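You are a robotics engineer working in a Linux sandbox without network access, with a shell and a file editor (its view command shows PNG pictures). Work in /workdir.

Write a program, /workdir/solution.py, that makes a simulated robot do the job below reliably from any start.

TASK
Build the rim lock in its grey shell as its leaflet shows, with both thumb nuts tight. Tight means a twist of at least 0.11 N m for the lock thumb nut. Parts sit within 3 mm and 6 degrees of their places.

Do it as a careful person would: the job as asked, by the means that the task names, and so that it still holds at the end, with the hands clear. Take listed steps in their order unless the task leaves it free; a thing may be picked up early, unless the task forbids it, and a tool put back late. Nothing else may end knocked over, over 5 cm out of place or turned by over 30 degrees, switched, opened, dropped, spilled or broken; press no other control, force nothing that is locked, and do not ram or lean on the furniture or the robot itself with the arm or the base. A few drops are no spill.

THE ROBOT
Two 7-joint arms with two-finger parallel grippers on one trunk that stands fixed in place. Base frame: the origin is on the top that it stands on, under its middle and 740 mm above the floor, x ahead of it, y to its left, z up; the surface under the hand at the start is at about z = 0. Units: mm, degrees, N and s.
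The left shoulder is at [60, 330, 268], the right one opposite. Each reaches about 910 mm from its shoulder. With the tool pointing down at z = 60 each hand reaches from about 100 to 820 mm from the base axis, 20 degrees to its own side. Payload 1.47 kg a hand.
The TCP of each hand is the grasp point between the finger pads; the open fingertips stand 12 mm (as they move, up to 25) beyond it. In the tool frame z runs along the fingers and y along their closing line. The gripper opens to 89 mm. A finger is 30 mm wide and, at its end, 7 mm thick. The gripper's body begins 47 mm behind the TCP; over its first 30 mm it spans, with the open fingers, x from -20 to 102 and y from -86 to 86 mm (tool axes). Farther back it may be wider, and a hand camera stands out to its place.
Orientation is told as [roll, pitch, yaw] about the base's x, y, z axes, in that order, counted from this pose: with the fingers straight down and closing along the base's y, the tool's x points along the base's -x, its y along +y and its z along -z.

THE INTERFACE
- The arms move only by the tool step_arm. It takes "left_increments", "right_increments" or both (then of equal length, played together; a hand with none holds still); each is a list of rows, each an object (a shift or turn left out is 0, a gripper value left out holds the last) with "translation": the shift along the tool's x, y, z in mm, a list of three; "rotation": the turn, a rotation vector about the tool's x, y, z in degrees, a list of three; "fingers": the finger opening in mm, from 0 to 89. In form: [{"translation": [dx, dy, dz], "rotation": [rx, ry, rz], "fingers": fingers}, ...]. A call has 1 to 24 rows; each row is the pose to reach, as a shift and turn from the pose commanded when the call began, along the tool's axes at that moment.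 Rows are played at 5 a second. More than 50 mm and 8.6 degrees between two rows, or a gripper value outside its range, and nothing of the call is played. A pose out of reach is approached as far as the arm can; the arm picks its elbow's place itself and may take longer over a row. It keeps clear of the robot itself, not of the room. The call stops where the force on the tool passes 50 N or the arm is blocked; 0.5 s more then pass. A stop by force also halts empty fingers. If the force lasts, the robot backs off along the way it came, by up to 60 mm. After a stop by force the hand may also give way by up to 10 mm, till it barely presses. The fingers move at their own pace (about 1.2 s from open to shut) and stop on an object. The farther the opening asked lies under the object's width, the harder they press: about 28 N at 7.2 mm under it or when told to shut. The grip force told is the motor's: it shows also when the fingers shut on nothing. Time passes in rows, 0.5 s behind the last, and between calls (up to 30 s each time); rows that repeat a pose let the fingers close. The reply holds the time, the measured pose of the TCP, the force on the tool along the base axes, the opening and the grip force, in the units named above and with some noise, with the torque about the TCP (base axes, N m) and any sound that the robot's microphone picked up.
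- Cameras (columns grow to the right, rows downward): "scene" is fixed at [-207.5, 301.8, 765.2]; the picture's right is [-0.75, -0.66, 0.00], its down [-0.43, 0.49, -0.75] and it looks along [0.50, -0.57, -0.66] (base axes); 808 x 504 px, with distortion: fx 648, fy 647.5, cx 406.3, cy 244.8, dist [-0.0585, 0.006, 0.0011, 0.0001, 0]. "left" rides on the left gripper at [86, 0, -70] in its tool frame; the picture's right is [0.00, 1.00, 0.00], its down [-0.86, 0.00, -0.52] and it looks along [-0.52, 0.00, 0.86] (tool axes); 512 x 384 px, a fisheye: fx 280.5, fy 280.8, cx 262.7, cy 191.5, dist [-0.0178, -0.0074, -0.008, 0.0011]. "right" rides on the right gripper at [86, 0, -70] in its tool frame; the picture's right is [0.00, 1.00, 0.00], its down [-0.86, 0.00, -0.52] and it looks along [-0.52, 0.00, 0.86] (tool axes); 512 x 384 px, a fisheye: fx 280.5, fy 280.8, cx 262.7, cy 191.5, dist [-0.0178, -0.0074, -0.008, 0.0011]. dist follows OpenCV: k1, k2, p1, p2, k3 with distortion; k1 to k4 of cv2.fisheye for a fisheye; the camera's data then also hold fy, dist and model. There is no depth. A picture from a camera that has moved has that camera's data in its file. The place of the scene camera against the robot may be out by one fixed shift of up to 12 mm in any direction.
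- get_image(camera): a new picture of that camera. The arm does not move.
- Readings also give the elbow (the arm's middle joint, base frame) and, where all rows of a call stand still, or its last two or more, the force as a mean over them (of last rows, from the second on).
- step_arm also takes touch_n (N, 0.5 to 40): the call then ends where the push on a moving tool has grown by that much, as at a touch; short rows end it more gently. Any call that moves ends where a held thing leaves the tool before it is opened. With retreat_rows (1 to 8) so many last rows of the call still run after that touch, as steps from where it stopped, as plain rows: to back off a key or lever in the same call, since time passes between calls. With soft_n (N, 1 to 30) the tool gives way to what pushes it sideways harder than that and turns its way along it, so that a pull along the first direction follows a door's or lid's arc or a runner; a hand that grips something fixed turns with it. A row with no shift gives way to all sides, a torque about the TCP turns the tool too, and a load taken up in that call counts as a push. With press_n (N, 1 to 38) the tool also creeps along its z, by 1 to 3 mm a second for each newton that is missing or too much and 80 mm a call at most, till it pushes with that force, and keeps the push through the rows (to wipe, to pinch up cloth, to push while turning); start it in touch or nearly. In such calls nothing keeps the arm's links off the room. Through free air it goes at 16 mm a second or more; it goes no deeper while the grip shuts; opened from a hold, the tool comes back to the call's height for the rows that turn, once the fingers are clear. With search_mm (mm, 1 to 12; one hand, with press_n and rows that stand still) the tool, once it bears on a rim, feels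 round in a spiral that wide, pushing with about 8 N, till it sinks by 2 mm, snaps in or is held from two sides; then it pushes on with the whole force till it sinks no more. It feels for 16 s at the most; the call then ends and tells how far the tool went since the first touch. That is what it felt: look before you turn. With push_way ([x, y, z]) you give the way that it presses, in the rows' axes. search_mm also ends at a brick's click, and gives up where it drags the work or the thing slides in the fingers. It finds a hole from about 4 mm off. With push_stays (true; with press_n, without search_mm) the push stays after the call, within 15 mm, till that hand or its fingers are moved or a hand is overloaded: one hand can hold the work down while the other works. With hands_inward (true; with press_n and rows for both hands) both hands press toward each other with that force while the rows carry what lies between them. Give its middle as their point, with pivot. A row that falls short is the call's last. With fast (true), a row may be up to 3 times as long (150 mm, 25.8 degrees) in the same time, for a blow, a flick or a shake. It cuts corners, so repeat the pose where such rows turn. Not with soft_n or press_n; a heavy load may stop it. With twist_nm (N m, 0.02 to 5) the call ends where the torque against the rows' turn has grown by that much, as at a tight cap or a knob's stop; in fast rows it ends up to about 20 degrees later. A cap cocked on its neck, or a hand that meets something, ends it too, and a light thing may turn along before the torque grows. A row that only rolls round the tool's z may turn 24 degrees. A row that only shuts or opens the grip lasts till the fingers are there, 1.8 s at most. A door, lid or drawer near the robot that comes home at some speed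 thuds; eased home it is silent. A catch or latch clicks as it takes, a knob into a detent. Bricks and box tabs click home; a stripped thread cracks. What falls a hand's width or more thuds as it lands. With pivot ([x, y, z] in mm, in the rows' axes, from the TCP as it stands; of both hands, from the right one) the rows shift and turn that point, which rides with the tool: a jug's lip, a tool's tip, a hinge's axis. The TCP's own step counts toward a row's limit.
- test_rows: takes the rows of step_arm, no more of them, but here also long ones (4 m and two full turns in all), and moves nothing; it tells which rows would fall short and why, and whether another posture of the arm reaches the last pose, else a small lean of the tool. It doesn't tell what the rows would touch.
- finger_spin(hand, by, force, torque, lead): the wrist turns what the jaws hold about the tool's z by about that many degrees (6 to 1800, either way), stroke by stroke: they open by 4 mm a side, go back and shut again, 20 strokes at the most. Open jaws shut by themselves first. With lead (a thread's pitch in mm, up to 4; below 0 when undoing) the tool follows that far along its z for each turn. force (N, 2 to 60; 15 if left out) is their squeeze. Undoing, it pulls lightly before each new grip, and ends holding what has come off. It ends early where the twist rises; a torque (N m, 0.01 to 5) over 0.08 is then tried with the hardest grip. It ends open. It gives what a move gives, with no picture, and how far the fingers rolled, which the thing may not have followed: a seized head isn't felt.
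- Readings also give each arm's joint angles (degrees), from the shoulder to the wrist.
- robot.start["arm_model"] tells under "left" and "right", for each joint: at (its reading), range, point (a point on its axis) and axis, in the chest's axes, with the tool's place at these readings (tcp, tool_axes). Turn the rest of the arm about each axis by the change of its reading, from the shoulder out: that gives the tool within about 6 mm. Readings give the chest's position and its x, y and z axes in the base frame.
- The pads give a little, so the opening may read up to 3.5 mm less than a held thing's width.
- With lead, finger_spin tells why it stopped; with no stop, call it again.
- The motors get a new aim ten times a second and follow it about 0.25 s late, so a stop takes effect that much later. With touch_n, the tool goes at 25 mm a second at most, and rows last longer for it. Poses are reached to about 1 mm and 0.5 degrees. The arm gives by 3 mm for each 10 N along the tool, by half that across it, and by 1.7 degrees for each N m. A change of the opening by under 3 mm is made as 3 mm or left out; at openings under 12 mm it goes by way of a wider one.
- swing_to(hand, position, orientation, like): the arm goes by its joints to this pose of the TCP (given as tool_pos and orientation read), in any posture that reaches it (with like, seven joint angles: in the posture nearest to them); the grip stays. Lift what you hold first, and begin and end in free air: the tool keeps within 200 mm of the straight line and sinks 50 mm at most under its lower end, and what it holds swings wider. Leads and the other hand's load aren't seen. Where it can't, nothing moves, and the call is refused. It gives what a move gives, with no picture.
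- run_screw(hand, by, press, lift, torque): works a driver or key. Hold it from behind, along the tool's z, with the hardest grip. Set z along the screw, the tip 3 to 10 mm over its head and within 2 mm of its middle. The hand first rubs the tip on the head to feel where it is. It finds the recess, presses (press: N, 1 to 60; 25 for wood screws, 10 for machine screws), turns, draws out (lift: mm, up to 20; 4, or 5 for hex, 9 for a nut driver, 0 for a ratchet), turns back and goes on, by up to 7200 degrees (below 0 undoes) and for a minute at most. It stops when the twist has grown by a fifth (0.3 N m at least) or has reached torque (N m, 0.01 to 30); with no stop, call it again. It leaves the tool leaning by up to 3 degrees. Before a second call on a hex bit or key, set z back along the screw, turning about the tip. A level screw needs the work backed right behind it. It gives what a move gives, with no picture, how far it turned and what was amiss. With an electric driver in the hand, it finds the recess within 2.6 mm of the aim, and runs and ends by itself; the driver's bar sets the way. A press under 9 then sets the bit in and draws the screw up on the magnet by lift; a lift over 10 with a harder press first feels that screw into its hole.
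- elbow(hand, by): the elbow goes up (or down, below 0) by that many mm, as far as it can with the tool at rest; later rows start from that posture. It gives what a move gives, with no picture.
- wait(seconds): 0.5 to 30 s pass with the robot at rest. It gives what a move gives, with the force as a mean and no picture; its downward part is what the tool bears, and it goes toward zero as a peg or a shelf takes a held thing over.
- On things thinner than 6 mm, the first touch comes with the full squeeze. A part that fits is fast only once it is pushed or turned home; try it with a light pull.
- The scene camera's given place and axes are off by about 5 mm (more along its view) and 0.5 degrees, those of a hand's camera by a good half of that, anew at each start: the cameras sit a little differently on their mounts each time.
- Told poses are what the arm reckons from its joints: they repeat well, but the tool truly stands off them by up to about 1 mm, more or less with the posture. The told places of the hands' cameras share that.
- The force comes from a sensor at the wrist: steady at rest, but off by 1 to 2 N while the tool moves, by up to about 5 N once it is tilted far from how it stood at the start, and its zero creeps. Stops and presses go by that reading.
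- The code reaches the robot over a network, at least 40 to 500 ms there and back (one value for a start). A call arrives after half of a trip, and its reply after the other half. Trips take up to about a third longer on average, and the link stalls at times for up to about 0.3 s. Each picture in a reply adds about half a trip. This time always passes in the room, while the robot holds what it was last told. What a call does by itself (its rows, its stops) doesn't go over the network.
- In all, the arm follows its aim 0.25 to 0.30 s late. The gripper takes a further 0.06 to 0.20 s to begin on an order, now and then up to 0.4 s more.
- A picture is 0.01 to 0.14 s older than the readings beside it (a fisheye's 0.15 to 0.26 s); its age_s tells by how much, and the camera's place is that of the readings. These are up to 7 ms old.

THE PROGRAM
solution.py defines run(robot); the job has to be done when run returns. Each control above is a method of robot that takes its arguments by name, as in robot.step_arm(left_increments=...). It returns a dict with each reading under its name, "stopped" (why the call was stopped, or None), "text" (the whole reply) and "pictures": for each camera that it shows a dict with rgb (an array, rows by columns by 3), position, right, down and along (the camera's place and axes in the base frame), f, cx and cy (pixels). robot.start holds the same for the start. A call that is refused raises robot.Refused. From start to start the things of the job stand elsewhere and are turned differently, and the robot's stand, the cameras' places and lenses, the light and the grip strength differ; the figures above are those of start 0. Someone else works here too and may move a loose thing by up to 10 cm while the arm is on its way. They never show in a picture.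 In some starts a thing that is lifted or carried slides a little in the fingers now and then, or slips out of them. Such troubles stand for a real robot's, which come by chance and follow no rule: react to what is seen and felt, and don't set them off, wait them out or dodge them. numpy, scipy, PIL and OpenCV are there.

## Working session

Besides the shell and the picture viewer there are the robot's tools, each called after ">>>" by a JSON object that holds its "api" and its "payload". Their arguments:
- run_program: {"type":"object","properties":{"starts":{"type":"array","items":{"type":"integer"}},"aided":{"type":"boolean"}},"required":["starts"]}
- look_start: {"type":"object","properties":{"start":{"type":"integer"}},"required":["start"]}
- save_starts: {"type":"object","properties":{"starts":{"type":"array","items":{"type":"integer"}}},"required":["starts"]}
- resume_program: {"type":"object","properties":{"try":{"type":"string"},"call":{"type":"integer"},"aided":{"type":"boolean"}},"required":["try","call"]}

Start 0 reads:
time_s: 0.0
left_tool_pos: [503.9, -6.4, 278.8]
left_orientation: [0.0, 0.0, 0.0]
left_ft_force: [0.0, 0.0, 0.0]
left_ft_torque: [0.0, 0.0, 0.0]
left_gripper_width: 88.9
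left_gripper_force: 0.0
left_joint angles: [18.4, 16.8, 22.3, 88.6, -6.5, 75.9, -138.6]
left_elbow: [178.0, 270.0, 535.2]
right_tool_pos: [428.4, -402.3, 333.4]
right_orientation: [0.0, 0.0, 0.0]
right_ft_force: [0.0, 0.0, 0.0]
right_ft_torque: [0.0, 0.0, 0.0]
right_gripper_width: 88.9
right_gripper_force: 0.1
right_joint angles: [-61.4, -27.7, 39.3, 119.1, 17.3, 83.3, 152.4]
right_elbow: [41.0, -225.8, 546.0]
chest position: [0.2, 0.1, 267.9]
chest axes: [[1.0, 0.0, 0.0], [0.0, 1.0, 0.0], [0.0, 0.0, 1.0]]
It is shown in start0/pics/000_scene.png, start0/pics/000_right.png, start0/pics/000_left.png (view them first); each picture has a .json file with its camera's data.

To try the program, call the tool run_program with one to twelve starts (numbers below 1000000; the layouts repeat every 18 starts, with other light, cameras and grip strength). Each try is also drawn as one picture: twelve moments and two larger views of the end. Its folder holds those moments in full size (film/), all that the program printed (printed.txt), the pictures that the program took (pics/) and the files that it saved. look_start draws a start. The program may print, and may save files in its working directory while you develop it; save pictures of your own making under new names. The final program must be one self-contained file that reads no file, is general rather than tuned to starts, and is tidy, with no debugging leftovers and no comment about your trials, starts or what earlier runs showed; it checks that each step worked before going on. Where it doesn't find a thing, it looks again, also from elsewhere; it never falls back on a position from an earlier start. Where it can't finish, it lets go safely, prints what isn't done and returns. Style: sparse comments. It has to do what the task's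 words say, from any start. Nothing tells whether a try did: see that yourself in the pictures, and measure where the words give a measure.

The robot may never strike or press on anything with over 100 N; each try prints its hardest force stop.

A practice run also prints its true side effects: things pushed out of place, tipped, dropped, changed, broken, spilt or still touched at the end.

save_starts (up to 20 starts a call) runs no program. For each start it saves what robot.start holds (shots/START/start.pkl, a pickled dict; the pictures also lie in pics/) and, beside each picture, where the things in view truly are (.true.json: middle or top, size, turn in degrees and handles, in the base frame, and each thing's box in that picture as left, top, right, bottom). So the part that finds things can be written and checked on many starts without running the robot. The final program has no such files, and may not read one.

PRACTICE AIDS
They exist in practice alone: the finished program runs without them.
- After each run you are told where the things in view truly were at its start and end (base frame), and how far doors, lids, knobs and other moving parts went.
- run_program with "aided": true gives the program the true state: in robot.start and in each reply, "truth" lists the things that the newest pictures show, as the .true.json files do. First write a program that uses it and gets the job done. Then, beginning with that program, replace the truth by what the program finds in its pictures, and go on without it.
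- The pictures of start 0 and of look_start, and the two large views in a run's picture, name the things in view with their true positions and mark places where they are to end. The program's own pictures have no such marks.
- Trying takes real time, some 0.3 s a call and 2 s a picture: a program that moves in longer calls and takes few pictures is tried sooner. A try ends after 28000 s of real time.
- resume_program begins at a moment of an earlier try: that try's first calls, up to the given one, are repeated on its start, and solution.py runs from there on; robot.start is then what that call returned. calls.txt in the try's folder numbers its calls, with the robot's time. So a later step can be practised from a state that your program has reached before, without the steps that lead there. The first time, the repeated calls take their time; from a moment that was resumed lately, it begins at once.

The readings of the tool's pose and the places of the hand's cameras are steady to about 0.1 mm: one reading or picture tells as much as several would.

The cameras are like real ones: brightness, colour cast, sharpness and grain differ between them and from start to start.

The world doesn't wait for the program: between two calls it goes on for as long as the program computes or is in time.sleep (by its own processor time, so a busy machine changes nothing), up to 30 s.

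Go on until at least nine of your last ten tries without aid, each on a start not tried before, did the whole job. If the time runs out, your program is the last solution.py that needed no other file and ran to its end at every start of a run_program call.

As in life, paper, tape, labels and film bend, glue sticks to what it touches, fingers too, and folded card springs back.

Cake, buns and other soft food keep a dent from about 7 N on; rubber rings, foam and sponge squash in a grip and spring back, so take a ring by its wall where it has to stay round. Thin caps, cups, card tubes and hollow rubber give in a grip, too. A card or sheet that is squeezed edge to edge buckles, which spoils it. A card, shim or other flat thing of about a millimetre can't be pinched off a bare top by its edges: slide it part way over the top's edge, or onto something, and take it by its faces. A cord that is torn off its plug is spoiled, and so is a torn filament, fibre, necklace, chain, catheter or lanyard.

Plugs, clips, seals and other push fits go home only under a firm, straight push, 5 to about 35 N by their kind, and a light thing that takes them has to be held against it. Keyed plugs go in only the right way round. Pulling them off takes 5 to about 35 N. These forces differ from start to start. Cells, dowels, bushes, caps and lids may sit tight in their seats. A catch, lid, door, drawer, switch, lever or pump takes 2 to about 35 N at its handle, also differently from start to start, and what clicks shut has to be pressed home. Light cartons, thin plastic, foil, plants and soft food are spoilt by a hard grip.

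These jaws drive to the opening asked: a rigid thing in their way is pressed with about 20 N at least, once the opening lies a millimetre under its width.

```bash
cd /workdir; ls -laR . | head -50; nproc; free -g; python3 -V; python3 -c "import cv2, scipy, numpy; print(cv2.__version__, scipy.__version__, numpy.__version__)"; pip list 2>/dev/null
```

```text
.:
total 16
drwxr-xr-x  4 agent agent 4096 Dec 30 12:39 .
drwxr-xr-x 22 root  root  4096 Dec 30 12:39 ..
drwxr-xr-x  2 agent agent 4096 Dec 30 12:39 pics
drwxr-xr-x  3 agent agent 4096 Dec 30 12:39 start0

./pics:
total 8
drwxr-xr-x 2 agent agent 4096 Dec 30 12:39 .
drwxr-xr-x 4 agent agent 4096 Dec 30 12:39 ..

./start0:
total 12
drwxr-xr-x 3 agent agent 4096 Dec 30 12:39 .
drwxr-xr-x 4 agent agent 4096 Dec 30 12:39 ..
drwxr-xr-x 2 agent agent 4096 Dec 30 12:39 pics

./start0/pics:
total 1248
drwxr-xr-x 2 agent agent   4096 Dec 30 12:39 .
drwxr-xr-x 3 agent agent   4096 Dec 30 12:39 ..
-rw-r--r-- 1 agent agent    270 Jan  1  1970 000_left.json
-rw-r--r-- 1 agent agent 328000 Jan  1  1970 000_left.png
-rw-r--r-- 1 agent agent    263 Jan  1  1970 000_right.json
-rw-r--r-- 1 agent agent 328984 Jan  1  1970 000_right.png
-rw-r--r-- 1 agent agent    274 Jan  1  1970 000_scene.json
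-rw-r--r-- 1 agent agent 593746 Jan  1  1970 000_scene.png
2
               total        used        free      shared  buff/cache   available
Mem:               3           0           3           0           0           3
Swap:              0           0           0
Python 3.13.15
4.12.0 1.16.1 2.3.5
```

View /workdir/start0/pics/000_scene.png

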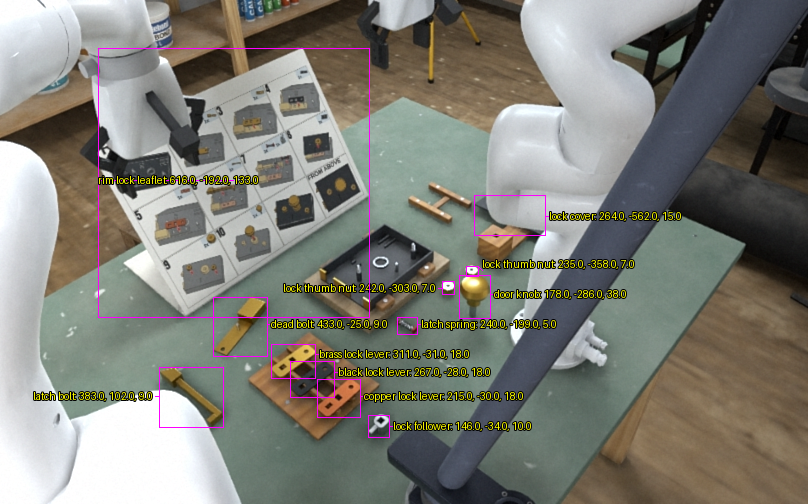

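View /workdir/start0/pics/000_left.png

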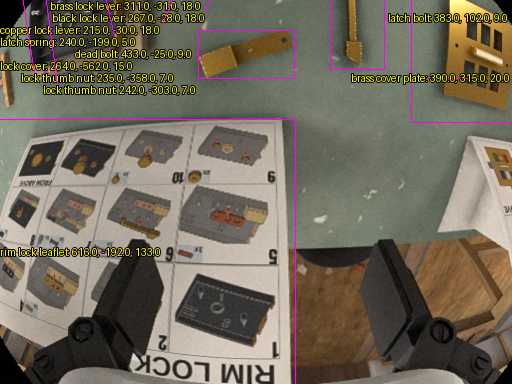

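View /workdir/start0/pics/000_right.png

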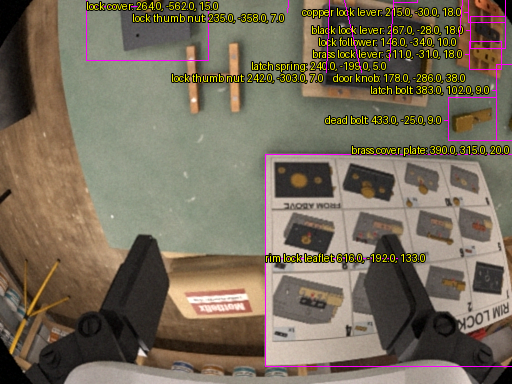

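>>> {"api": "save_starts", "payload": {"starts": [0,1,2,3,4,5,6,7,8,9,10,11,12,13,14,15,16,17]}}

```text
shots/0: start.pkl, pics/000_scene.true.json, pics/000_right.true.json, pics/000_left.true.json
shots/1: start.pkl, pics/000_scene.true.json, pics/000_right.true.json, pics/000_left.true.json
shots/2: start.pkl, pics/000_scene.true.json, pics/000_right.true.json, pics/000_left.true.json
shots/3: start.pkl, pics/000_scene.true.json, pics/000_right.true.json, pics/000_left.true.json
shots/4: start.pkl, pics/000_scene.true.json, pics/000_right.true.json, pics/000_left.true.json
shots/5: start.pkl, pics/000_scene.true.json, pics/000_right.true.json, pics/000_left.true.json
shots/6: start.pkl, pics/000_scene.true.json, pics/000_right.true.json, pics/000_left.true.json
shots/7: start.pkl, pics/000_scene.true.json, pics/000_right.true.json, pics/000_left.true.json
shots/8: start.pkl, pics/000_scene.true.json, pics/000_right.true.json, pics/000_left.true.json
shots/9: start.pkl, pics/000_scene.true.json, pics/000_right.true.json, pics/000_left.true.json
shots/10: start.pkl, pics/000_scene.true.json, pics/000_right.true.json, pics/000_left.true.json
shots/11: start.pkl, pics/000_scene.true.json, pics/000_right.true.json, pics/000_left.true.json
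shots/12: start.pkl, pics/000_scene.true.json, pics/000_right.true.json, pics/000_left.true.json
shots/13: start.pkl, pics/000_scene.true.json, pics/000_right.true.json, pics/000_left.true.json
shots/14: start.pkl, pics/000_scene.true.json, pics/000_right.true.json, pics/000_left.true.json
shots/15: start.pkl, pics/000_scene.true.json, pics/000_right.true.json, pics/000_left.true.json
shots/16: start.pkl, pics/000_scene.true.json, pics/000_right.true.json, pics/000_left.true.json
shots/17: start.pkl, pics/000_scene.true.json, pics/000_right.true.json, pics/000_left.true.json
```

```bash
cd /workdir; cat start0/pics/*.json; echo; ls -R shots | head -40
```

```text
{"position": [417.6, -5.8, 349.2], "right": [-0.0001, 1.0, -0.0007], "down": [0.8559, 0.0004, 0.5172], "along": [0.5172, -0.0005, -0.8559], "f": 280.5, "cx": 262.7, "cy": 191.5, "fy": 280.8, "dist": [-0.0178, -0.0074, -0.008, 0.0011], "model": "fisheye", "age_s": 0.186}{"position": [342.1, -401.1, 403.3], "right": [-0.0002, 1.0, 0.0], "down": [0.856, 0.0002, 0.517], "along": [0.517, 0.0002, -0.856], "f": 280.5, "cx": 262.7, "cy": 191.5, "fy": 280.8, "dist": [-0.0178, -0.0074, -0.008, 0.0011], "model": "fisheye", "age_s": 0.196}{"position": [-207.5, 301.8, 765.2], "right": [-0.7508, -0.6606, 0.0], "down": [-0.4343, 0.4936, -0.7534], "along": [0.4977, -0.5657, -0.6575], "f": 648.0, "cx": 406.3, "cy": 244.8, "fy": 647.5, "dist": [-0.0585, 0.006, 0.0011, 0.0001, 0], "model": "radial", "age_s": 0.108}
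shots:
0
1
10
11
12
13
14
15
16
17
2
3
4
5
6
7
8
9

shots/0:
pics
start.pkl

shots/0/pics:
000_left.json
000_left.png
000_left.true.json
000_right.json
000_right.png
000_right.true.json
000_scene.json
000_scene.png
000_scene.true.json

shots/1:
pics
start.pkl

shots/1/pics:
```

```bash
cd /workdir; for c in scene left right; do echo == $c; cat shots/0/pics/000_$c.true.json; echo; done; python3 -c "
import pickle
s=pickle.load(open('shots/0/start.pkl','rb'))
for k,v in s.items():
    if k!='pictures': print(k, v)
print({k:{a:(b if a!='rgb' else b.shape) for a,b in v.items()} for k,v in s['pictures'].items()})
"
```

```text
== scene
{"time_s": 0.0, "things": [{"name": "dead bolt", "centre": [433.0, -25.0, 9.0], "size": [107.0, 28.0, 17.0], "yaw": 108.0, "tilt": 0, "foot_top_z": [0.0, 17.0], "box": [213, 297, 267, 356]}, {"name": "brass lock lever", "centre": [311.0, -31.0, 18.0], "size": [66.0, 24.0, 3.0], "yaw": -94.0, "tilt": 0, "foot_top_z": [16.0, 19.0], "box": [271, 344, 315, 378]}, {"name": "black lock lever", "centre": [267.0, -28.0, 18.0], "size": [66.0, 24.0, 3.0], "yaw": -93.0, "tilt": 0, "foot_top_z": [16.0, 19.0], "box": [290, 361, 334, 397]}, {"name": "copper lock lever", "centre": [215.0, -30.0, 18.0], "size": [66.0, 24.0, 3.0], "yaw": -90.0, "tilt": 0, "foot_top_z": [16.0, 19.0], "box": [317, 379, 360, 417]}, {"name": "latch bolt", "centre": [383.0, 102.0, 9.0], "size": [124.0, 26.0, 17.0], "yaw": -177.0, "tilt": 0, "foot_top_z": [0.0, 17.0], "box": [159, 367, 223, 427]}, {"name": "lock follower", "centre": [146.0, -34.0, 10.0], "size": [18.0, 31.0, 20.0], "yaw": 1.0, "tilt": 0, "foot_top_z": [0.0, 20.0], "box": [368, 415, 389, 437]}, {"name": "latch spring", "centre": [240.0, -199.0, 5.0], "size": [34.0, 10.0, 10.0], "yaw": -176.0, "tilt": 0, "foot_top_z":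 [0.0, 10.0], "box": [397, 317, 417, 334]}, {"name": "lock cover", "centre": [264.0, -562.0, 15.0], "size": [156.0, 112.0, 16.0], "yaw": 2.0, "tilt": 7, "foot_top_z": [0.0, 30.0], "box": [474, 195, 545, 235]}, {"name": "door knob", "centre": [178.0, -286.0, 38.0], "size": [47.0, 47.0, 75.0], "yaw": -8.0, "tilt": 0, "foot_top_z": [0.0, 75.0], "box": [459, 275, 490, 318]}, {"name": "lock thumb nut", "centre": [235.0, -358.0, 7.0], "size": [19.0, 19.0, 14.0], "yaw": -152.0, "tilt": 0, "foot_top_z": [0.0, 14.0], "box": [466, 266, 478, 276]}, {"name": "lock thumb nut", "centre": [242.0, -303.0, 7.0], "size": [19.0, 19.0, 14.0], "yaw": -34.0, "tilt": 0, "foot_top_z": [0.0, 14.0], "box": [442, 281, 454, 294]}, {"name": "rim lock leaflet", "centre": [616.0, -192.0, 133.0], "size": [420.0, 193.0, 265.0], "yaw": -90.0, "tilt": 0, "foot_top_z": [0.0, 265.0], "box": [98, 48, 369, 317]}, {"name": "brass cover plate", "centre": [390.0, 315.0, 20.0], "size": [150.0, 150.0, 16.0], "yaw": -90.0, "tilt": 0, "foot_top_z": [12.0, 28.0]}]}
== left
{"time_s": 0.0, "things": [{"name": "dead bolt", "centre": [433.0, -25.0, 9.0], "size": [107.0, 28.0, 17.0], "yaw": 108.0, "tilt": 0, "foot_top_z": [0.0, 17.0], "box": [198, 30, 294, 78]}, {"name": "brass lock lever", "centre": [311.0, -31.0, 18.0], "size": [66.0, 24.0, 3.0], "yaw": -94.0, "tilt": 0, "foot_top_z": [16.0, 19.0], "box": [207, -55, 271, -32]}, {"name": "black lock lever", "centre": [267.0, -28.0, 18.0], "size": [66.0, 24.0, 3.0], "yaw": -93.0, "tilt": 0, "foot_top_z": [16.0, 19.0], "box": [211, -83, 273, -63]}, {"name": "copper lock lever", "centre": [215.0, -30.0, 18.0], "size": [66.0, 24.0, 3.0], "yaw": -90.0, "tilt": 0, "foot_top_z": [16.0, 19.0], "box": [210, -110, 271, -94]}, {"name": "latch bolt", "centre": [383.0, 102.0, 9.0],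 "size": [124.0, 26.0, 17.0], "yaw": -177.0, "tilt": 0, "foot_top_z": [0.0, 17.0], "box": [330, -33, 384, 69]}, {"name": "lock follower", "centre": [146.0, -34.0, 10.0], "size": [18.0, 31.0, 20.0], "yaw": 1.0, "tilt": 0, "foot_top_z": [0.0, 20.0]}, {"name": "latch spring", "centre": [240.0, -199.0, 5.0], "size": [34.0, 10.0, 10.0], "yaw": -176.0, "tilt": 0, "foot_top_z": [0.0, 10.0], "box": [96, -77, 133, -44]}, {"name": "lock cover", "centre": [264.0, -562.0, 15.0], "size": [156.0, 112.0, 16.0], "yaw": 2.0, "tilt": 7, "foot_top_z": [0.0, 30.0], "box": [-20, 42, -8, 64]}, {"name": "door knob", "centre": [178.0, -286.0, 38.0], "size": [47.0, 47.0, 75.0], "yaw": -8.0, "tilt": 0, "foot_top_z": [0.0, 75.0]}, {"name": "lock thumb nut", "centre": [235.0, -358.0, 7.0], "size": [19.0, 19.0, 14.0], "yaw": -152.0, "tilt": 0, "foot_top_z": [0.0, 14.0], "box": [21, -38, 48, -10]}, {"name": "lock thumb nut", "centre": [242.0, -303.0, 7.0], "size": [19.0, 19.0, 14.0], "yaw": -34.0, "tilt": 0, "foot_top_z": [0.0, 14.0], "box": [43, -48, 71, -21]}, {"name": "rim lock leaflet", "centre": [616.0, -192.0, 133.0], "size": [420.0, 193.0, 265.0], "yaw": -90.0, "tilt": 0, "foot_top_z": [0.0, 265.0], "box": [-32, 119, 295, 390]}, {"name": "brass cover plate", "centre": [390.0, 315.0, 20.0], "size": [150.0, 150.0, 16.0], "yaw": -90.0, "tilt": 0, "foot_top_z": [12.0, 28.0], "box": [411, -21, 539, 122]}]}
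== right
{"time_s": 0.0, "things": [{"name": "dead bolt", "centre": [433.0, -25.0, 9.0], "size": [107.0, 28.0, 17.0], "yaw": 108.0, "tilt": 0, "foot_top_z": [0.0, 17.0], "box": [448, 97, 496, 140]}, {"name": "brass lock lever", "centre": [311.0, -31.0, 18.0], "size": [66.0, 24.0, 3.0], "yaw": -94.0, "tilt": 0, "foot_top_z": [16.0, 19.0], "box": [469, 41, 501, 69]}, {"name": "black lock lever", "centre": [267.0, -28.0, 18.0], "size": [66.0, 24.0, 3.0], "yaw": -93.0, "tilt": 0, "foot_top_z": [16.0, 19.0], "box": [470, 16, 505, 48]}, {"name": "copper lock lever", "centre": [215.0, -30.0, 18.0], "size": [66.0, 24.0, 3.0], "yaw": -90.0, "tilt": 0, "foot_top_z": [16.0, 19.0], "box": [468, -11, 505, 22]}, {"name": "latch bolt", "centre": [383.0, 102.0, 9.0], "size": [124.0, 26.0, 17.0], "yaw": -177.0, "tilt": 0, "foot_top_z": [0.0, 17.0], "box": [496, 64, 536, 140]}, {"name": "lock follower", "centre": [146.0, -34.0, 10.0], "size": [18.0, 31.0, 20.0], "yaw": 1.0, "tilt": 0, "foot_top_z": [0.0, 20.0], "box": [463, -43, 495, -13]}, {"name": "latch spring", "centre": [240.0, -199.0, 5.0], "size": [34.0, 10.0, 10.0], "yaw": -176.0, "tilt": 0, "foot_top_z": [0.0, 10.0], "box": [393, -26, 417, 2]}, {"name": "lock cover", "centre": [264.0, -562.0, 15.0], "size": [156.0, 112.0, 16.0], "yaw": 2.0, "tilt": 7, "foot_top_z": [0.0, 30.0], "box": [86, -63, 208, 60]}, {"name": "door knob", "centre": [178.0, -286.0, 38.0], "size": [47.0, 47.0, 75.0], "yaw": -8.0, "tilt": 0, "foot_top_z": [0.0, 75.0], "box": [333, -89, 390, -46]}, {"name": "lock thumb nut", "centre": [235.0, -358.0, 7.0], "size": [19.0, 19.0, 14.0], "yaw": -152.0, "tilt": 0, "foot_top_z": [0.0, 14.0], "box": [291, -41, 307, -26]}, {"name": "lock thumb nut", "centre": [242.0, -303.0, 7.0], "size": [19.0, 19.0, 14.0], "yaw": -34.0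, "tilt": 0, "foot_top_z": [0.0, 14.0], "box": [330, -33, 349, -17]}, {"name": "rim lock leaflet", "centre": [616.0, -192.0, 133.0], "size": [420.0, 193.0, 265.0], "yaw": -90.0, "tilt": 0, "foot_top_z": [0.0, 265.0], "box": [265, 154, 529, 366]}, {"name": "brass cover plate", "centre": [390.0, 315.0, 20.0], "size": [150.0, 150.0, 16.0], "yaw": -90.0, "tilt": 0, "foot_top_z": [12.0, 28.0], "box": [525, 75, 564, 156]}]}
stopped None
text time_s: 0.0
left_tool_pos: [503.9, -6.4, 278.8]
left_orientation: [0.0, 0.0, 0.0]
left_ft_force: [0.0, 0.0, 0.0]
left_ft_torque: [0.0, 0.0, 0.0]
left_gripper_width: 88.9
left_gripper_force: 0.0
left_joint angles: [18.4, 16.8, 22.3, 88.6, -6.5, 75.9, -138.6]
left_elbow: [178.0, 270.0, 535.2]
right_tool_pos: [428.4, -402.3, 333.4]
right_orientation: [0.0, 0.0, 0.0]
right_ft_force: [0.0, 0.0, 0.0]
right_ft_torque: [0.0, 0.0, 0.0]
right_gripper_width: 88.9
right_gripper_force: 0.1
right_joint angles: [-61.4, -27.7, 39.3, 119.1, 17.3, 83.3, 152.4]
right_elbow: [41.0, -225.8, 546.0]
chest position: [0.2, 0.1, 267.9]
chest axes: [[1.0, 0.0, 0.0], [0.0, 1.0, 0.0], [0.0, 0.0, 1.0]]
time_s 0.0
left_tool_pos [503.9, -6.4, 278.8]
left_orientation [0.0, 0.0, 0.0]
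left_ft_force [0.0, 0.0, 0.0]
left_ft_torque [0.0, 0.0, 0.0]
left_gripper_width 88.9
left_gripper_force 0.0
left_joint angles [18.4, 16.8, 22.3, 88.6, -6.5, 75.9, -138.6]
left_elbow [178.0, 270.0, 535.2]
right_tool_pos [428.4, -402.3, 333.4]
right_orientation [0.0, 0.0, 0.0]
right_ft_force [0.0, 0.0, 0.0]
right_ft_torque [0.0, 0.0, 0.0]
right_gripper_width 88.9
right_gripper_force 0.1
right_joint angles [-61.4, -27.7, 39.3, 119.1, 17.3, 83.3, 152.4]
right_elbow [41.0, -225.8, 546.0]
chest position [0.2, 0.1, 267.9]
chest axes [[1.0, 0.0, 0.0], [0.0, 1.0, 0.0], [0.0, 0.0, 1.0]]
arm_model {'left': {'at': [18.37, 16.79, 22.34, 88.61, -6.51, 75.88, -138.58], 'range': [[-175.0, 175.0], [-116.0, 118.0], [-175.0, 175.0], [-3.0, 181.0], [-175.0, 175.0], [-95.0, 178.0], [-175.0, 175.0]], 'point': [[60.0, 330.0, 0.0], [60.0, 330.0, 0.0], [140.3, 303.3, 280.5], [178.2, 269.7, 266.5], [447.0, 44.0, 257.7], [447.0, 44.0, 257.7], [504.0, -6.3, 160.7]], 'axis': [[0.0, 0.0, -1.0], [0.3152, 0.949, 0.0], [-0.2742, 0.0911, -0.9574], [0.6369, 0.7631, -0.1098], [-0.727, 0.6419, 0.2438], [0.6619, 0.7496, 0.0001], [-0.0001, 0.0, 1.0]], 'slides': [False, False, False, False, False, False, False], 'tcp': [504.0, -6.3, 10.9], 'tool_axes': [[-1.0, 0.0004, -0.0001], [0.0004, 1.0, 0.0], [0.0001, 0.0, -1.0]]}, 'right': {'at': [-61.37, -27.7, 39.26, 119.1, 17.26, 83.35, 152.45], 'range': [[-175.0, 175.0], [-116.0, 118.0], [-175.0, 175.0], [-3.0, 181.0], [-175.0, 175.0], [-95.0, 178.0], [-175.0, 175.0]], 'point': [[60.0, -330.0, 0.0], [60.0, -330.0, 0.0], [-5.2, -210.5, 259.5], [41.2, -226.1, 278.4], [361.0, -367.1, 312.1], [361.0, -367.1, 312.1], [428.4, -402.2, 215.1]], 'axis': [[0.0, 0.0, 1.0], [0.8778, 0.4791, 0.0], [-0.2227, 0.408, 0.8854], [0.4112, 0.8628, -0.2941], [0.8807, -0.4593, -0.1161], [0.4625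, 0.8866, 0.0007], [0.0001, 0.0007, -1.0]], 'slides': [False, False, False, False, False, False, False], 'tcp': [428.4, -402.1, 65.3], 'tool_axes': [[-1.0, 0.0, -0.0001], [0.0, 1.0, 0.0007], [0.0001, 0.0007, -1.0]]}}
{'scene': {'position': array([-207.5,  301.8,  765.2]), 'right': array([-0.7508, -0.6606,  0.    ]), 'down': array([-0.4343,  0.4936, -0.7534]), 'along': array([ 0.4977, -0.5657, -0.6575]), 'f': 648.0, 'cx': 406.3, 'cy': 244.8, 'fy': 647.5, 'dist': array([-0.0585,  0.006 ,  0.0011,  0.0001,  0.    ]), 'model': 'radial', 'age_s': 0.108, 'rgb': (504, 808, 3)}, 'right': {'position': array([ 342.1, -401.1,  403.3]), 'right': array([-2.e-04,  1.e+00,  0.e+00]), 'down': array([8.56e-01, 2.00e-04, 5.17e-01]), 'along': array([ 5.17e-01,  2.00e-04, -8.56e-01]), 'f': 280.5, 'cx': 262.7, 'cy': 191.5, 'fy': 280.8, 'dist': array([-0.0178, -0.0074, -0.008 ,  0.0011]), 'model': 'fisheye', 'age_s': 0.196, 'rgb': (384, 512, 3)}, 'left': {'position': array([417.6,  -5.8, 349.2]), 'right': array([-1.e-04,  1.e+00, -7.e-04]), 'down': array([8.559e-01, 4.000e-04, 5.172e-01]), 'along': array([ 5.172e-01, -5.000e-04, -8.559e-01]), 'f': 280.5, 'cx': 262.7, 'cy': 191.5, 'fy': 280.8, 'dist': array([-0.0178, -0.0074, -0.008 ,  0.0011]), 'model': 'fisheye', 'age_s': 0.186, 'rgb': (384, 512, 3)}}
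```

View /workdir/shots/0/pics/000_scene.png

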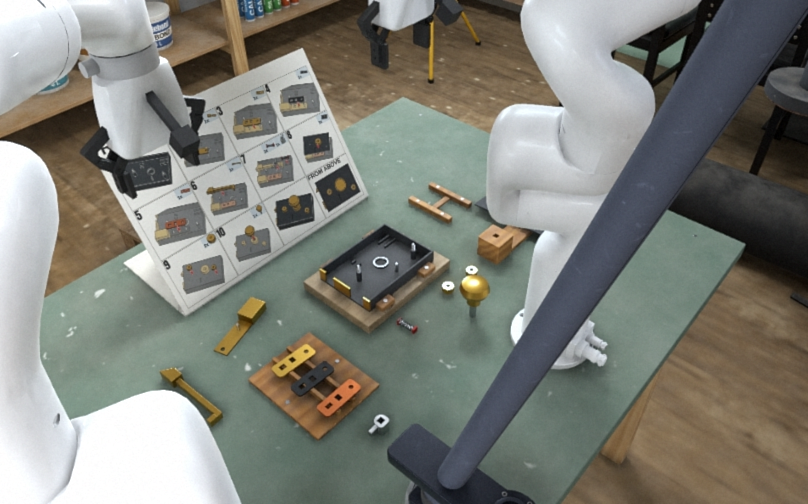

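```bash
cd /workdir; mkdir -p v; python3 -c "
import cv2,numpy as np
for k in range(3):
    ims=[cv2.imread(f'shots/{i}/pics/000_scene.png') for i in range(6*k,6*k+6)]
    print([i.shape for i in ims])
    ims=[cv2.resize(i,(808,504)) for i in ims]
    cv2.imwrite(f'v/m{k}.png',np.vstack([np.hstack(ims[2*r:2*r+2]) for r in range(3)]))
"
python3 -c "
import json,pickle
for i in range(18):
    t=json.load(open(f'shots/{i}/pics/000_scene.true.json'))['things']
    s=pickle.load(open(f'shots/{i}/start.pkl','rb'))
    print(i,s['left_tool_pos'],s['right_tool_pos'],s['chest position'],s['pictures']['scene']['position'])
    print('   ','; '.join(f\"{x['name'].replace('lock ','')} {[int(c) for c in x['centre']]} {int(x['yaw'])}\" for x in t))
"
```

```text
[(504, 808, 3), (504, 808, 3), (504, 808, 3), (504, 808, 3), (504, 808, 3), (504, 808, 3)]
[(504, 808, 3), (504, 808, 3), (504, 808, 3), (504, 808, 3), (504, 808, 3), (504, 808, 3)]
[(504, 808, 3), (504, 808, 3), (504, 808, 3), (504, 808, 3), (504, 808, 3), (504, 808, 3)]
0 [503.9, -6.4, 278.8] [428.4, -402.3, 333.4] [0.2, 0.1, 267.9] [-207.5  301.8  765.2]
    dead bolt [433, -25, 9] 108; brass lever [311, -31, 18] -94; black lever [267, -28, 18] -93; copper lever [215, -30, 18] -90; latch bolt [383, 102, 9] -177; follower [146, -34, 10] 1; latch spring [240, -199, 5] -176; cover [264, -562, 15] 2; door knob [178, -286, 38] -8; thumb nut [235, -358, 7] -152; thumb nut [242, -303, 7] -34; rim leaflet [616, -192, 133] -90; brass cover plate [390, 315, 20] -90
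1 [461.9, 30.6, 342.0] [345.0, -308.5, 349.2] [-0.0, 0.2, 268.1] [ 129.7 -984.6  623.2]
    dead bolt [376, 106, 9] 60; brass lever [325, -30, 18] -90; black lever [269, -21, 18] -92; copper lever [214, -24, 18] -81; latch bolt [417, -108, 9] -167; follower [149, -65, 10] 146; latch spring [216, -216, 5] -97; cover [377, -500, 20] -79; door knob [197, -139, 38] -85; thumb nut [119, -217, 7] -146; thumb nut [458, -293, 7] -113; rim leaflet [609, -335, 133] -86; brass cover plate [390, 315, 20] -90
2 [318.9, -30.3, 366.4] [368.3, -465.9, 318.1] [0.0, 0.0, 268.0] [-101.6  328.   797.9]
    dead bolt [463, -216, 9] 107; brass lever [322, -33, 18] -88; black lever [266, -28, 18] -90; copper lever [215, -30, 18] -90; latch bolt [211, 122, 9] 147; follower [252, -354, 10] -141; latch spring [218, -297, 5] 170; cover [247, -556, 16] -5; door knob [460, -396, 38] 126; thumb nut [397, -615, 7] -155; thumb nut [138, -232, 7] 47; rim leaflet [626, -241, 133] -90
3 [389.3, -43.0, 320.1] [347.4, -478.7, 376.5] [-0.1, 0.2, 268.0] [   9.2 -862.3  792.7]
    dead bolt [264, 81, 9] -143; brass lever [316, -29, 18] -98; black lever [260, -35, 18] -83; copper lever [215, -30, 18] -90; latch bolt [123, -188, 9] -1; follower [466, -162, 10] 49; latch spring [189, -586, 5] 72; cover [382, -521, 19] -29; door knob [460, -385, 38] -147; thumb nut [227, -344, 7] 120; thumb nut [225, -258, 7] 22; rim leaflet [619, -250, 133] -90
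4 [462.3, -18.1, 279.9] [380.8, -533.9, 349.9] [-0.0, 0.0, 267.9] [-259.5  259.5  715.7]
    dead bolt [381, 56, 9] -177; brass lever [315, -27, 18] -93; black lever [265, -32, 18] -84; copper lever [216, -27, 18] -83; latch bolt [425, -47, 9] 58; follower [439, -398, 10] 119; latch spring [298, -414, 5] 165; cover [389, -539, 17] 12; door knob [163, -206, 38] -74; thumb nut [244, -162, 7] -25; thumb nut [211, -288, 7] 52; rim leaflet [613, -294, 133] -90; brass cover plate [390, 315, 20] -90
5 [431.3, 167.8, 282.7] [433.8, -330.1, 282.4] [-0.0, -0.2, 268.0] [ 936.3 -384.7  896. ]
    dead bolt [371, 168, 9] 15; brass lever [120, 31, 18] 2; black lever [132, -37, 18] 10; copper lever [130, -85, 18] 0; latch bolt [66, 132, 9] -30; follower [187, 165, 10] 61; latch spring [577, -140, 5] -166; cover [670, 76, 15] 56; door knob [355, -182, 38] 29; thumb nut [509, 42, 7] -141; thumb nut [459, -65, 7] 122; rim leaflet [363, 320, 133] 2
6 [454.1, -88.5, 297.2] [68.4, -730.4, 310.8] [-0.0, -0.0, 268.0] [  9.  264.2 864.5]
    dead bolt [82, -156, 9] 68; brass lever [327, -130, 18] -83; black lever [273, -127, 18] -93; copper lever [215, -130, 18] -90; latch bolt [388, -12, 9] 176; follower [210, -205, 10] -109; latch spring [452, -322, 5] 83; cover [359, -634, 18] 38; door knob [231, -351, 38] 84; thumb nut [224, -408, 7] -86; thumb nut [241, -461, 7] -9; rim leaflet [602, -324, 133] -85; brass cover plate [390, 215, 20] -90
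7 [461.8, -28.5, 320.3] [369.6, -450.5, 311.6] [0.0, -0.1, 268.1] [-42.5 263.3 843.6]
    dead bolt [340, -95, 9] 116; brass lever [272, -128, 18] -83; black lever [225, -128, 18] -92; copper lever [177, -128, 18] -84; latch bolt [413, -243, 9] 102; follower [145, -413, 10] 16; latch spring [56, -93, 5] -28; cover [369, -673, 15] -76; door knob [397, -448, 38] 153; thumb nut [192, -239, 7] -70; thumb nut [436, -374, 7] 14; rim leaflet [565, -342, 133] -89; brass cover plate [340, 215, 20] -90
8 [389.6, -42.1, 311.7] [379.2, -428.3, 310.5] [0.3, -0.0, 268.0] [   17.7 -1050.    668.9]
    dead bolt [268, 77, 9] 158; brass lever [318, -30, 18] -85; black lever [272, -37, 18] -88; copper lever [222, -37, 18] -75; latch bolt [509, 117, 9] 5; follower [105, -408, 10] -179; latch spring [137, -244, 5] -172; cover [429, -541, 16] -3; door knob [250, -383, 38] 104; thumb nut [467, -185, 7] 57; thumb nut [317, -437, 7] 84; rim leaflet [610, -232, 133] -85
9 [462.4, -15.8, 364.3] [68.3, -730.4, 341.9] [-0.1, 0.0, 268.0] [ -316.1 -1202.6   368.8]
    dead bolt [428, -48, 9] 29; brass lever [318, -222, 18] -79; black lever [259, -222, 18] -84; copper lever [211, -239, 18] -85; latch bolt [236, -108, 9] 76; follower [175, -475, 10] -33; latch spring [138, -545, 5] -167; cover [400, -675, 20] -90; door knob [56, -602, 38] -135; thumb nut [481, -725, 7] -95; thumb nut [216, -530, 7] -76; brass cover plate [390, 115, 20] -90; yellow dimmer knob [225, 86, 17] -90; blue dimmer knob [225, 138, 17] -90
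10 [315.6, -55.7, 369.9] [348.4, -538.3, 328.5] [-0.0, -0.2, 267.9] [  45.2 -118.3 1092.2]
    dead bolt [195, -155, 9] 15; brass lever [323, -25, 18] -87; black lever [260, -23, 18] -93; copper lever [215, -30, 18] -90; latch bolt [489, 67, 9] 164; follower [234, -277, 10] 144; latch spring [352, -395, 5] 111; cover [404, -499, 20] -175; door knob [219, -337, 38] 177; thumb nut [159, -390, 7] -61; thumb nut [114, -233, 7] -39
11 [453.9, -91.5, 293.8] [68.5, -730.3, 319.4] [-0.1, 0.3, 267.9] [  95.2 -937.1  878.4]
    dead bolt [189, -214, 9] 156; brass lever [328, -24, 18] -91; black lever [261, -30, 18] -94; copper lever [215, -30, 18] -90; latch bolt [342, 102, 9] 135; follower [144, -424, 10] 87; latch spring [142, -102, 5] 19; cover [389, -416, 17] 1; door knob [360, -583, 38] 120; thumb nut [175, -323, 7] -51; thumb nut [308, -516, 7] 122; rim leaflet [604, -202, 133] -85
12 [513.1, -22.2, 268.6] [374.4, -519.8, 295.0] [-0.1, 0.1, 267.9] [-111.1  154.4  936.3]
    dead bolt [267, 97, 9] -151; brass lever [325, -30, 18] -90; black lever [271, -23, 18] -84; copper lever [215, -30, 18] -90; latch bolt [394, -23, 9] 75; follower [150, -94, 10] -138; cover [394, -571, 16] 128; door knob [187, -641, 38] -62; thumb nut [122, -233, 7] 97; thumb nut [199, -282, 7] -25; rim leaflet [619, -250, 133] -90; brass cover plate [390, 315, 20] -90
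13 [383.5, -78.2, 299.6] [67.6, -730.4, 326.6] [-0.1, 0.0, 268.2] [ -175.5 -1566.    407. ]
    dead bolt [497, 11, 9] 6; brass lever [322, -134, 18] -83; black lever [261, -133, 18] -95; copper lever [208, -133, 18] -88; latch bolt [443, -142, 9] -136; follower [226, -342, 10] 103; latch spring [306, -544, 5] 40; cover [415, -671, 8] 3; door knob [191, -241, 38] 131; thumb nut [112, -446, 7] 149; thumb nut [477, -518, 7] -63; rim leaflet [614, -339, 133] -91; brass cover plate [390, 215, 20] -90; yellow dimmer knob [225, 186, 17] -90
14 [391.5, -8.6, 372.9] [68.4, -730.2, 299.6] [-0.1, -0.1, 267.8] [-374.3  323.3 1048.8]
    dead bolt [392, -113, 9] -76; brass lever [334, -120, 18] -90; black lever [278, -135, 18] -97; copper lever [223, -129, 18] -75; latch bolt [639, -129, 9] 75; follower [463, -175, 10] -142; latch spring [231, -321, 5] 89; cover [128, -548, 8] -85; door knob [189, -411, 38] -44; thumb nut [322, -486, 7] 4; thumb nut [217, -313, 9] 70; brass cover plate [390, 215, 20] -90; yellow dimmer knob [225, 186, 17] -90
15 [461.6, -30.8, 299.0] [185.9, -710.1, 319.2] [-0.2, 0.0, 267.9] [-115.5  380.4  653.4]
    dead bolt [451, -81, 9] 38; brass lever [322, -128, 18] -90; black lever [269, -127, 18] -84; copper lever [212, -138, 18] -85; latch bolt [422, -204, 9] -171; follower [472, -399, 10] -22; latch spring [98, -152, 5] -44; cover [425, -535, 20] -70; door knob [155, -486, 38] 80; thumb nut [244, -478, 7] -157; thumb nut [232, -342, 7] 122; brass cover plate [390, 215, 20] -90; rim leaflet [619, -350, 133] -90; yellow dimmer knob [225, 186, 17] -90
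16 [385.5, -68.6, 346.8] [399.6, -425.1, 367.0] [-0.1, -0.0, 268.1] [  140.5 -1002.6   735.8]
    dead bolt [397, -115, 9] 22; brass lever [324, -23, 18] -80; black lever [256, -21, 18] -91; copper lever [216, -25, 18] -89; latch bolt [542, 29, 9] -19; follower [205, -197, 10] -145; latch spring [386, -9, 5] -116; cover [453, -545, 16] -10; door knob [311, -509, 38] 7; thumb nut [366, -393, 7] 100; thumb nut [164, -468, 7] -81; rim leaflet [608, -236, 133] -86
17 [317.1, -46.6, 376.6] [348.3, -470.0, 356.4] [-0.1, -0.3, 268.0] [-379.8  308.5  700.7]
    dead bolt [82, -164, 9] 111; brass lever [333, -40, 18] -89; black lever [279, -33, 18] -97; copper lever [232, -39, 18] -88; latch bolt [431, -79, 9] 90; follower [436, 112, 10] -131; latch spring [204, -253, 5] -63; cover [395, -563, 15] -161; door knob [190, -143, 38] -24; thumb nut [164, -350, 7] -89; thumb nut [466, -399, 7] 87; rim leaflet [612, -255, 133] -89
```

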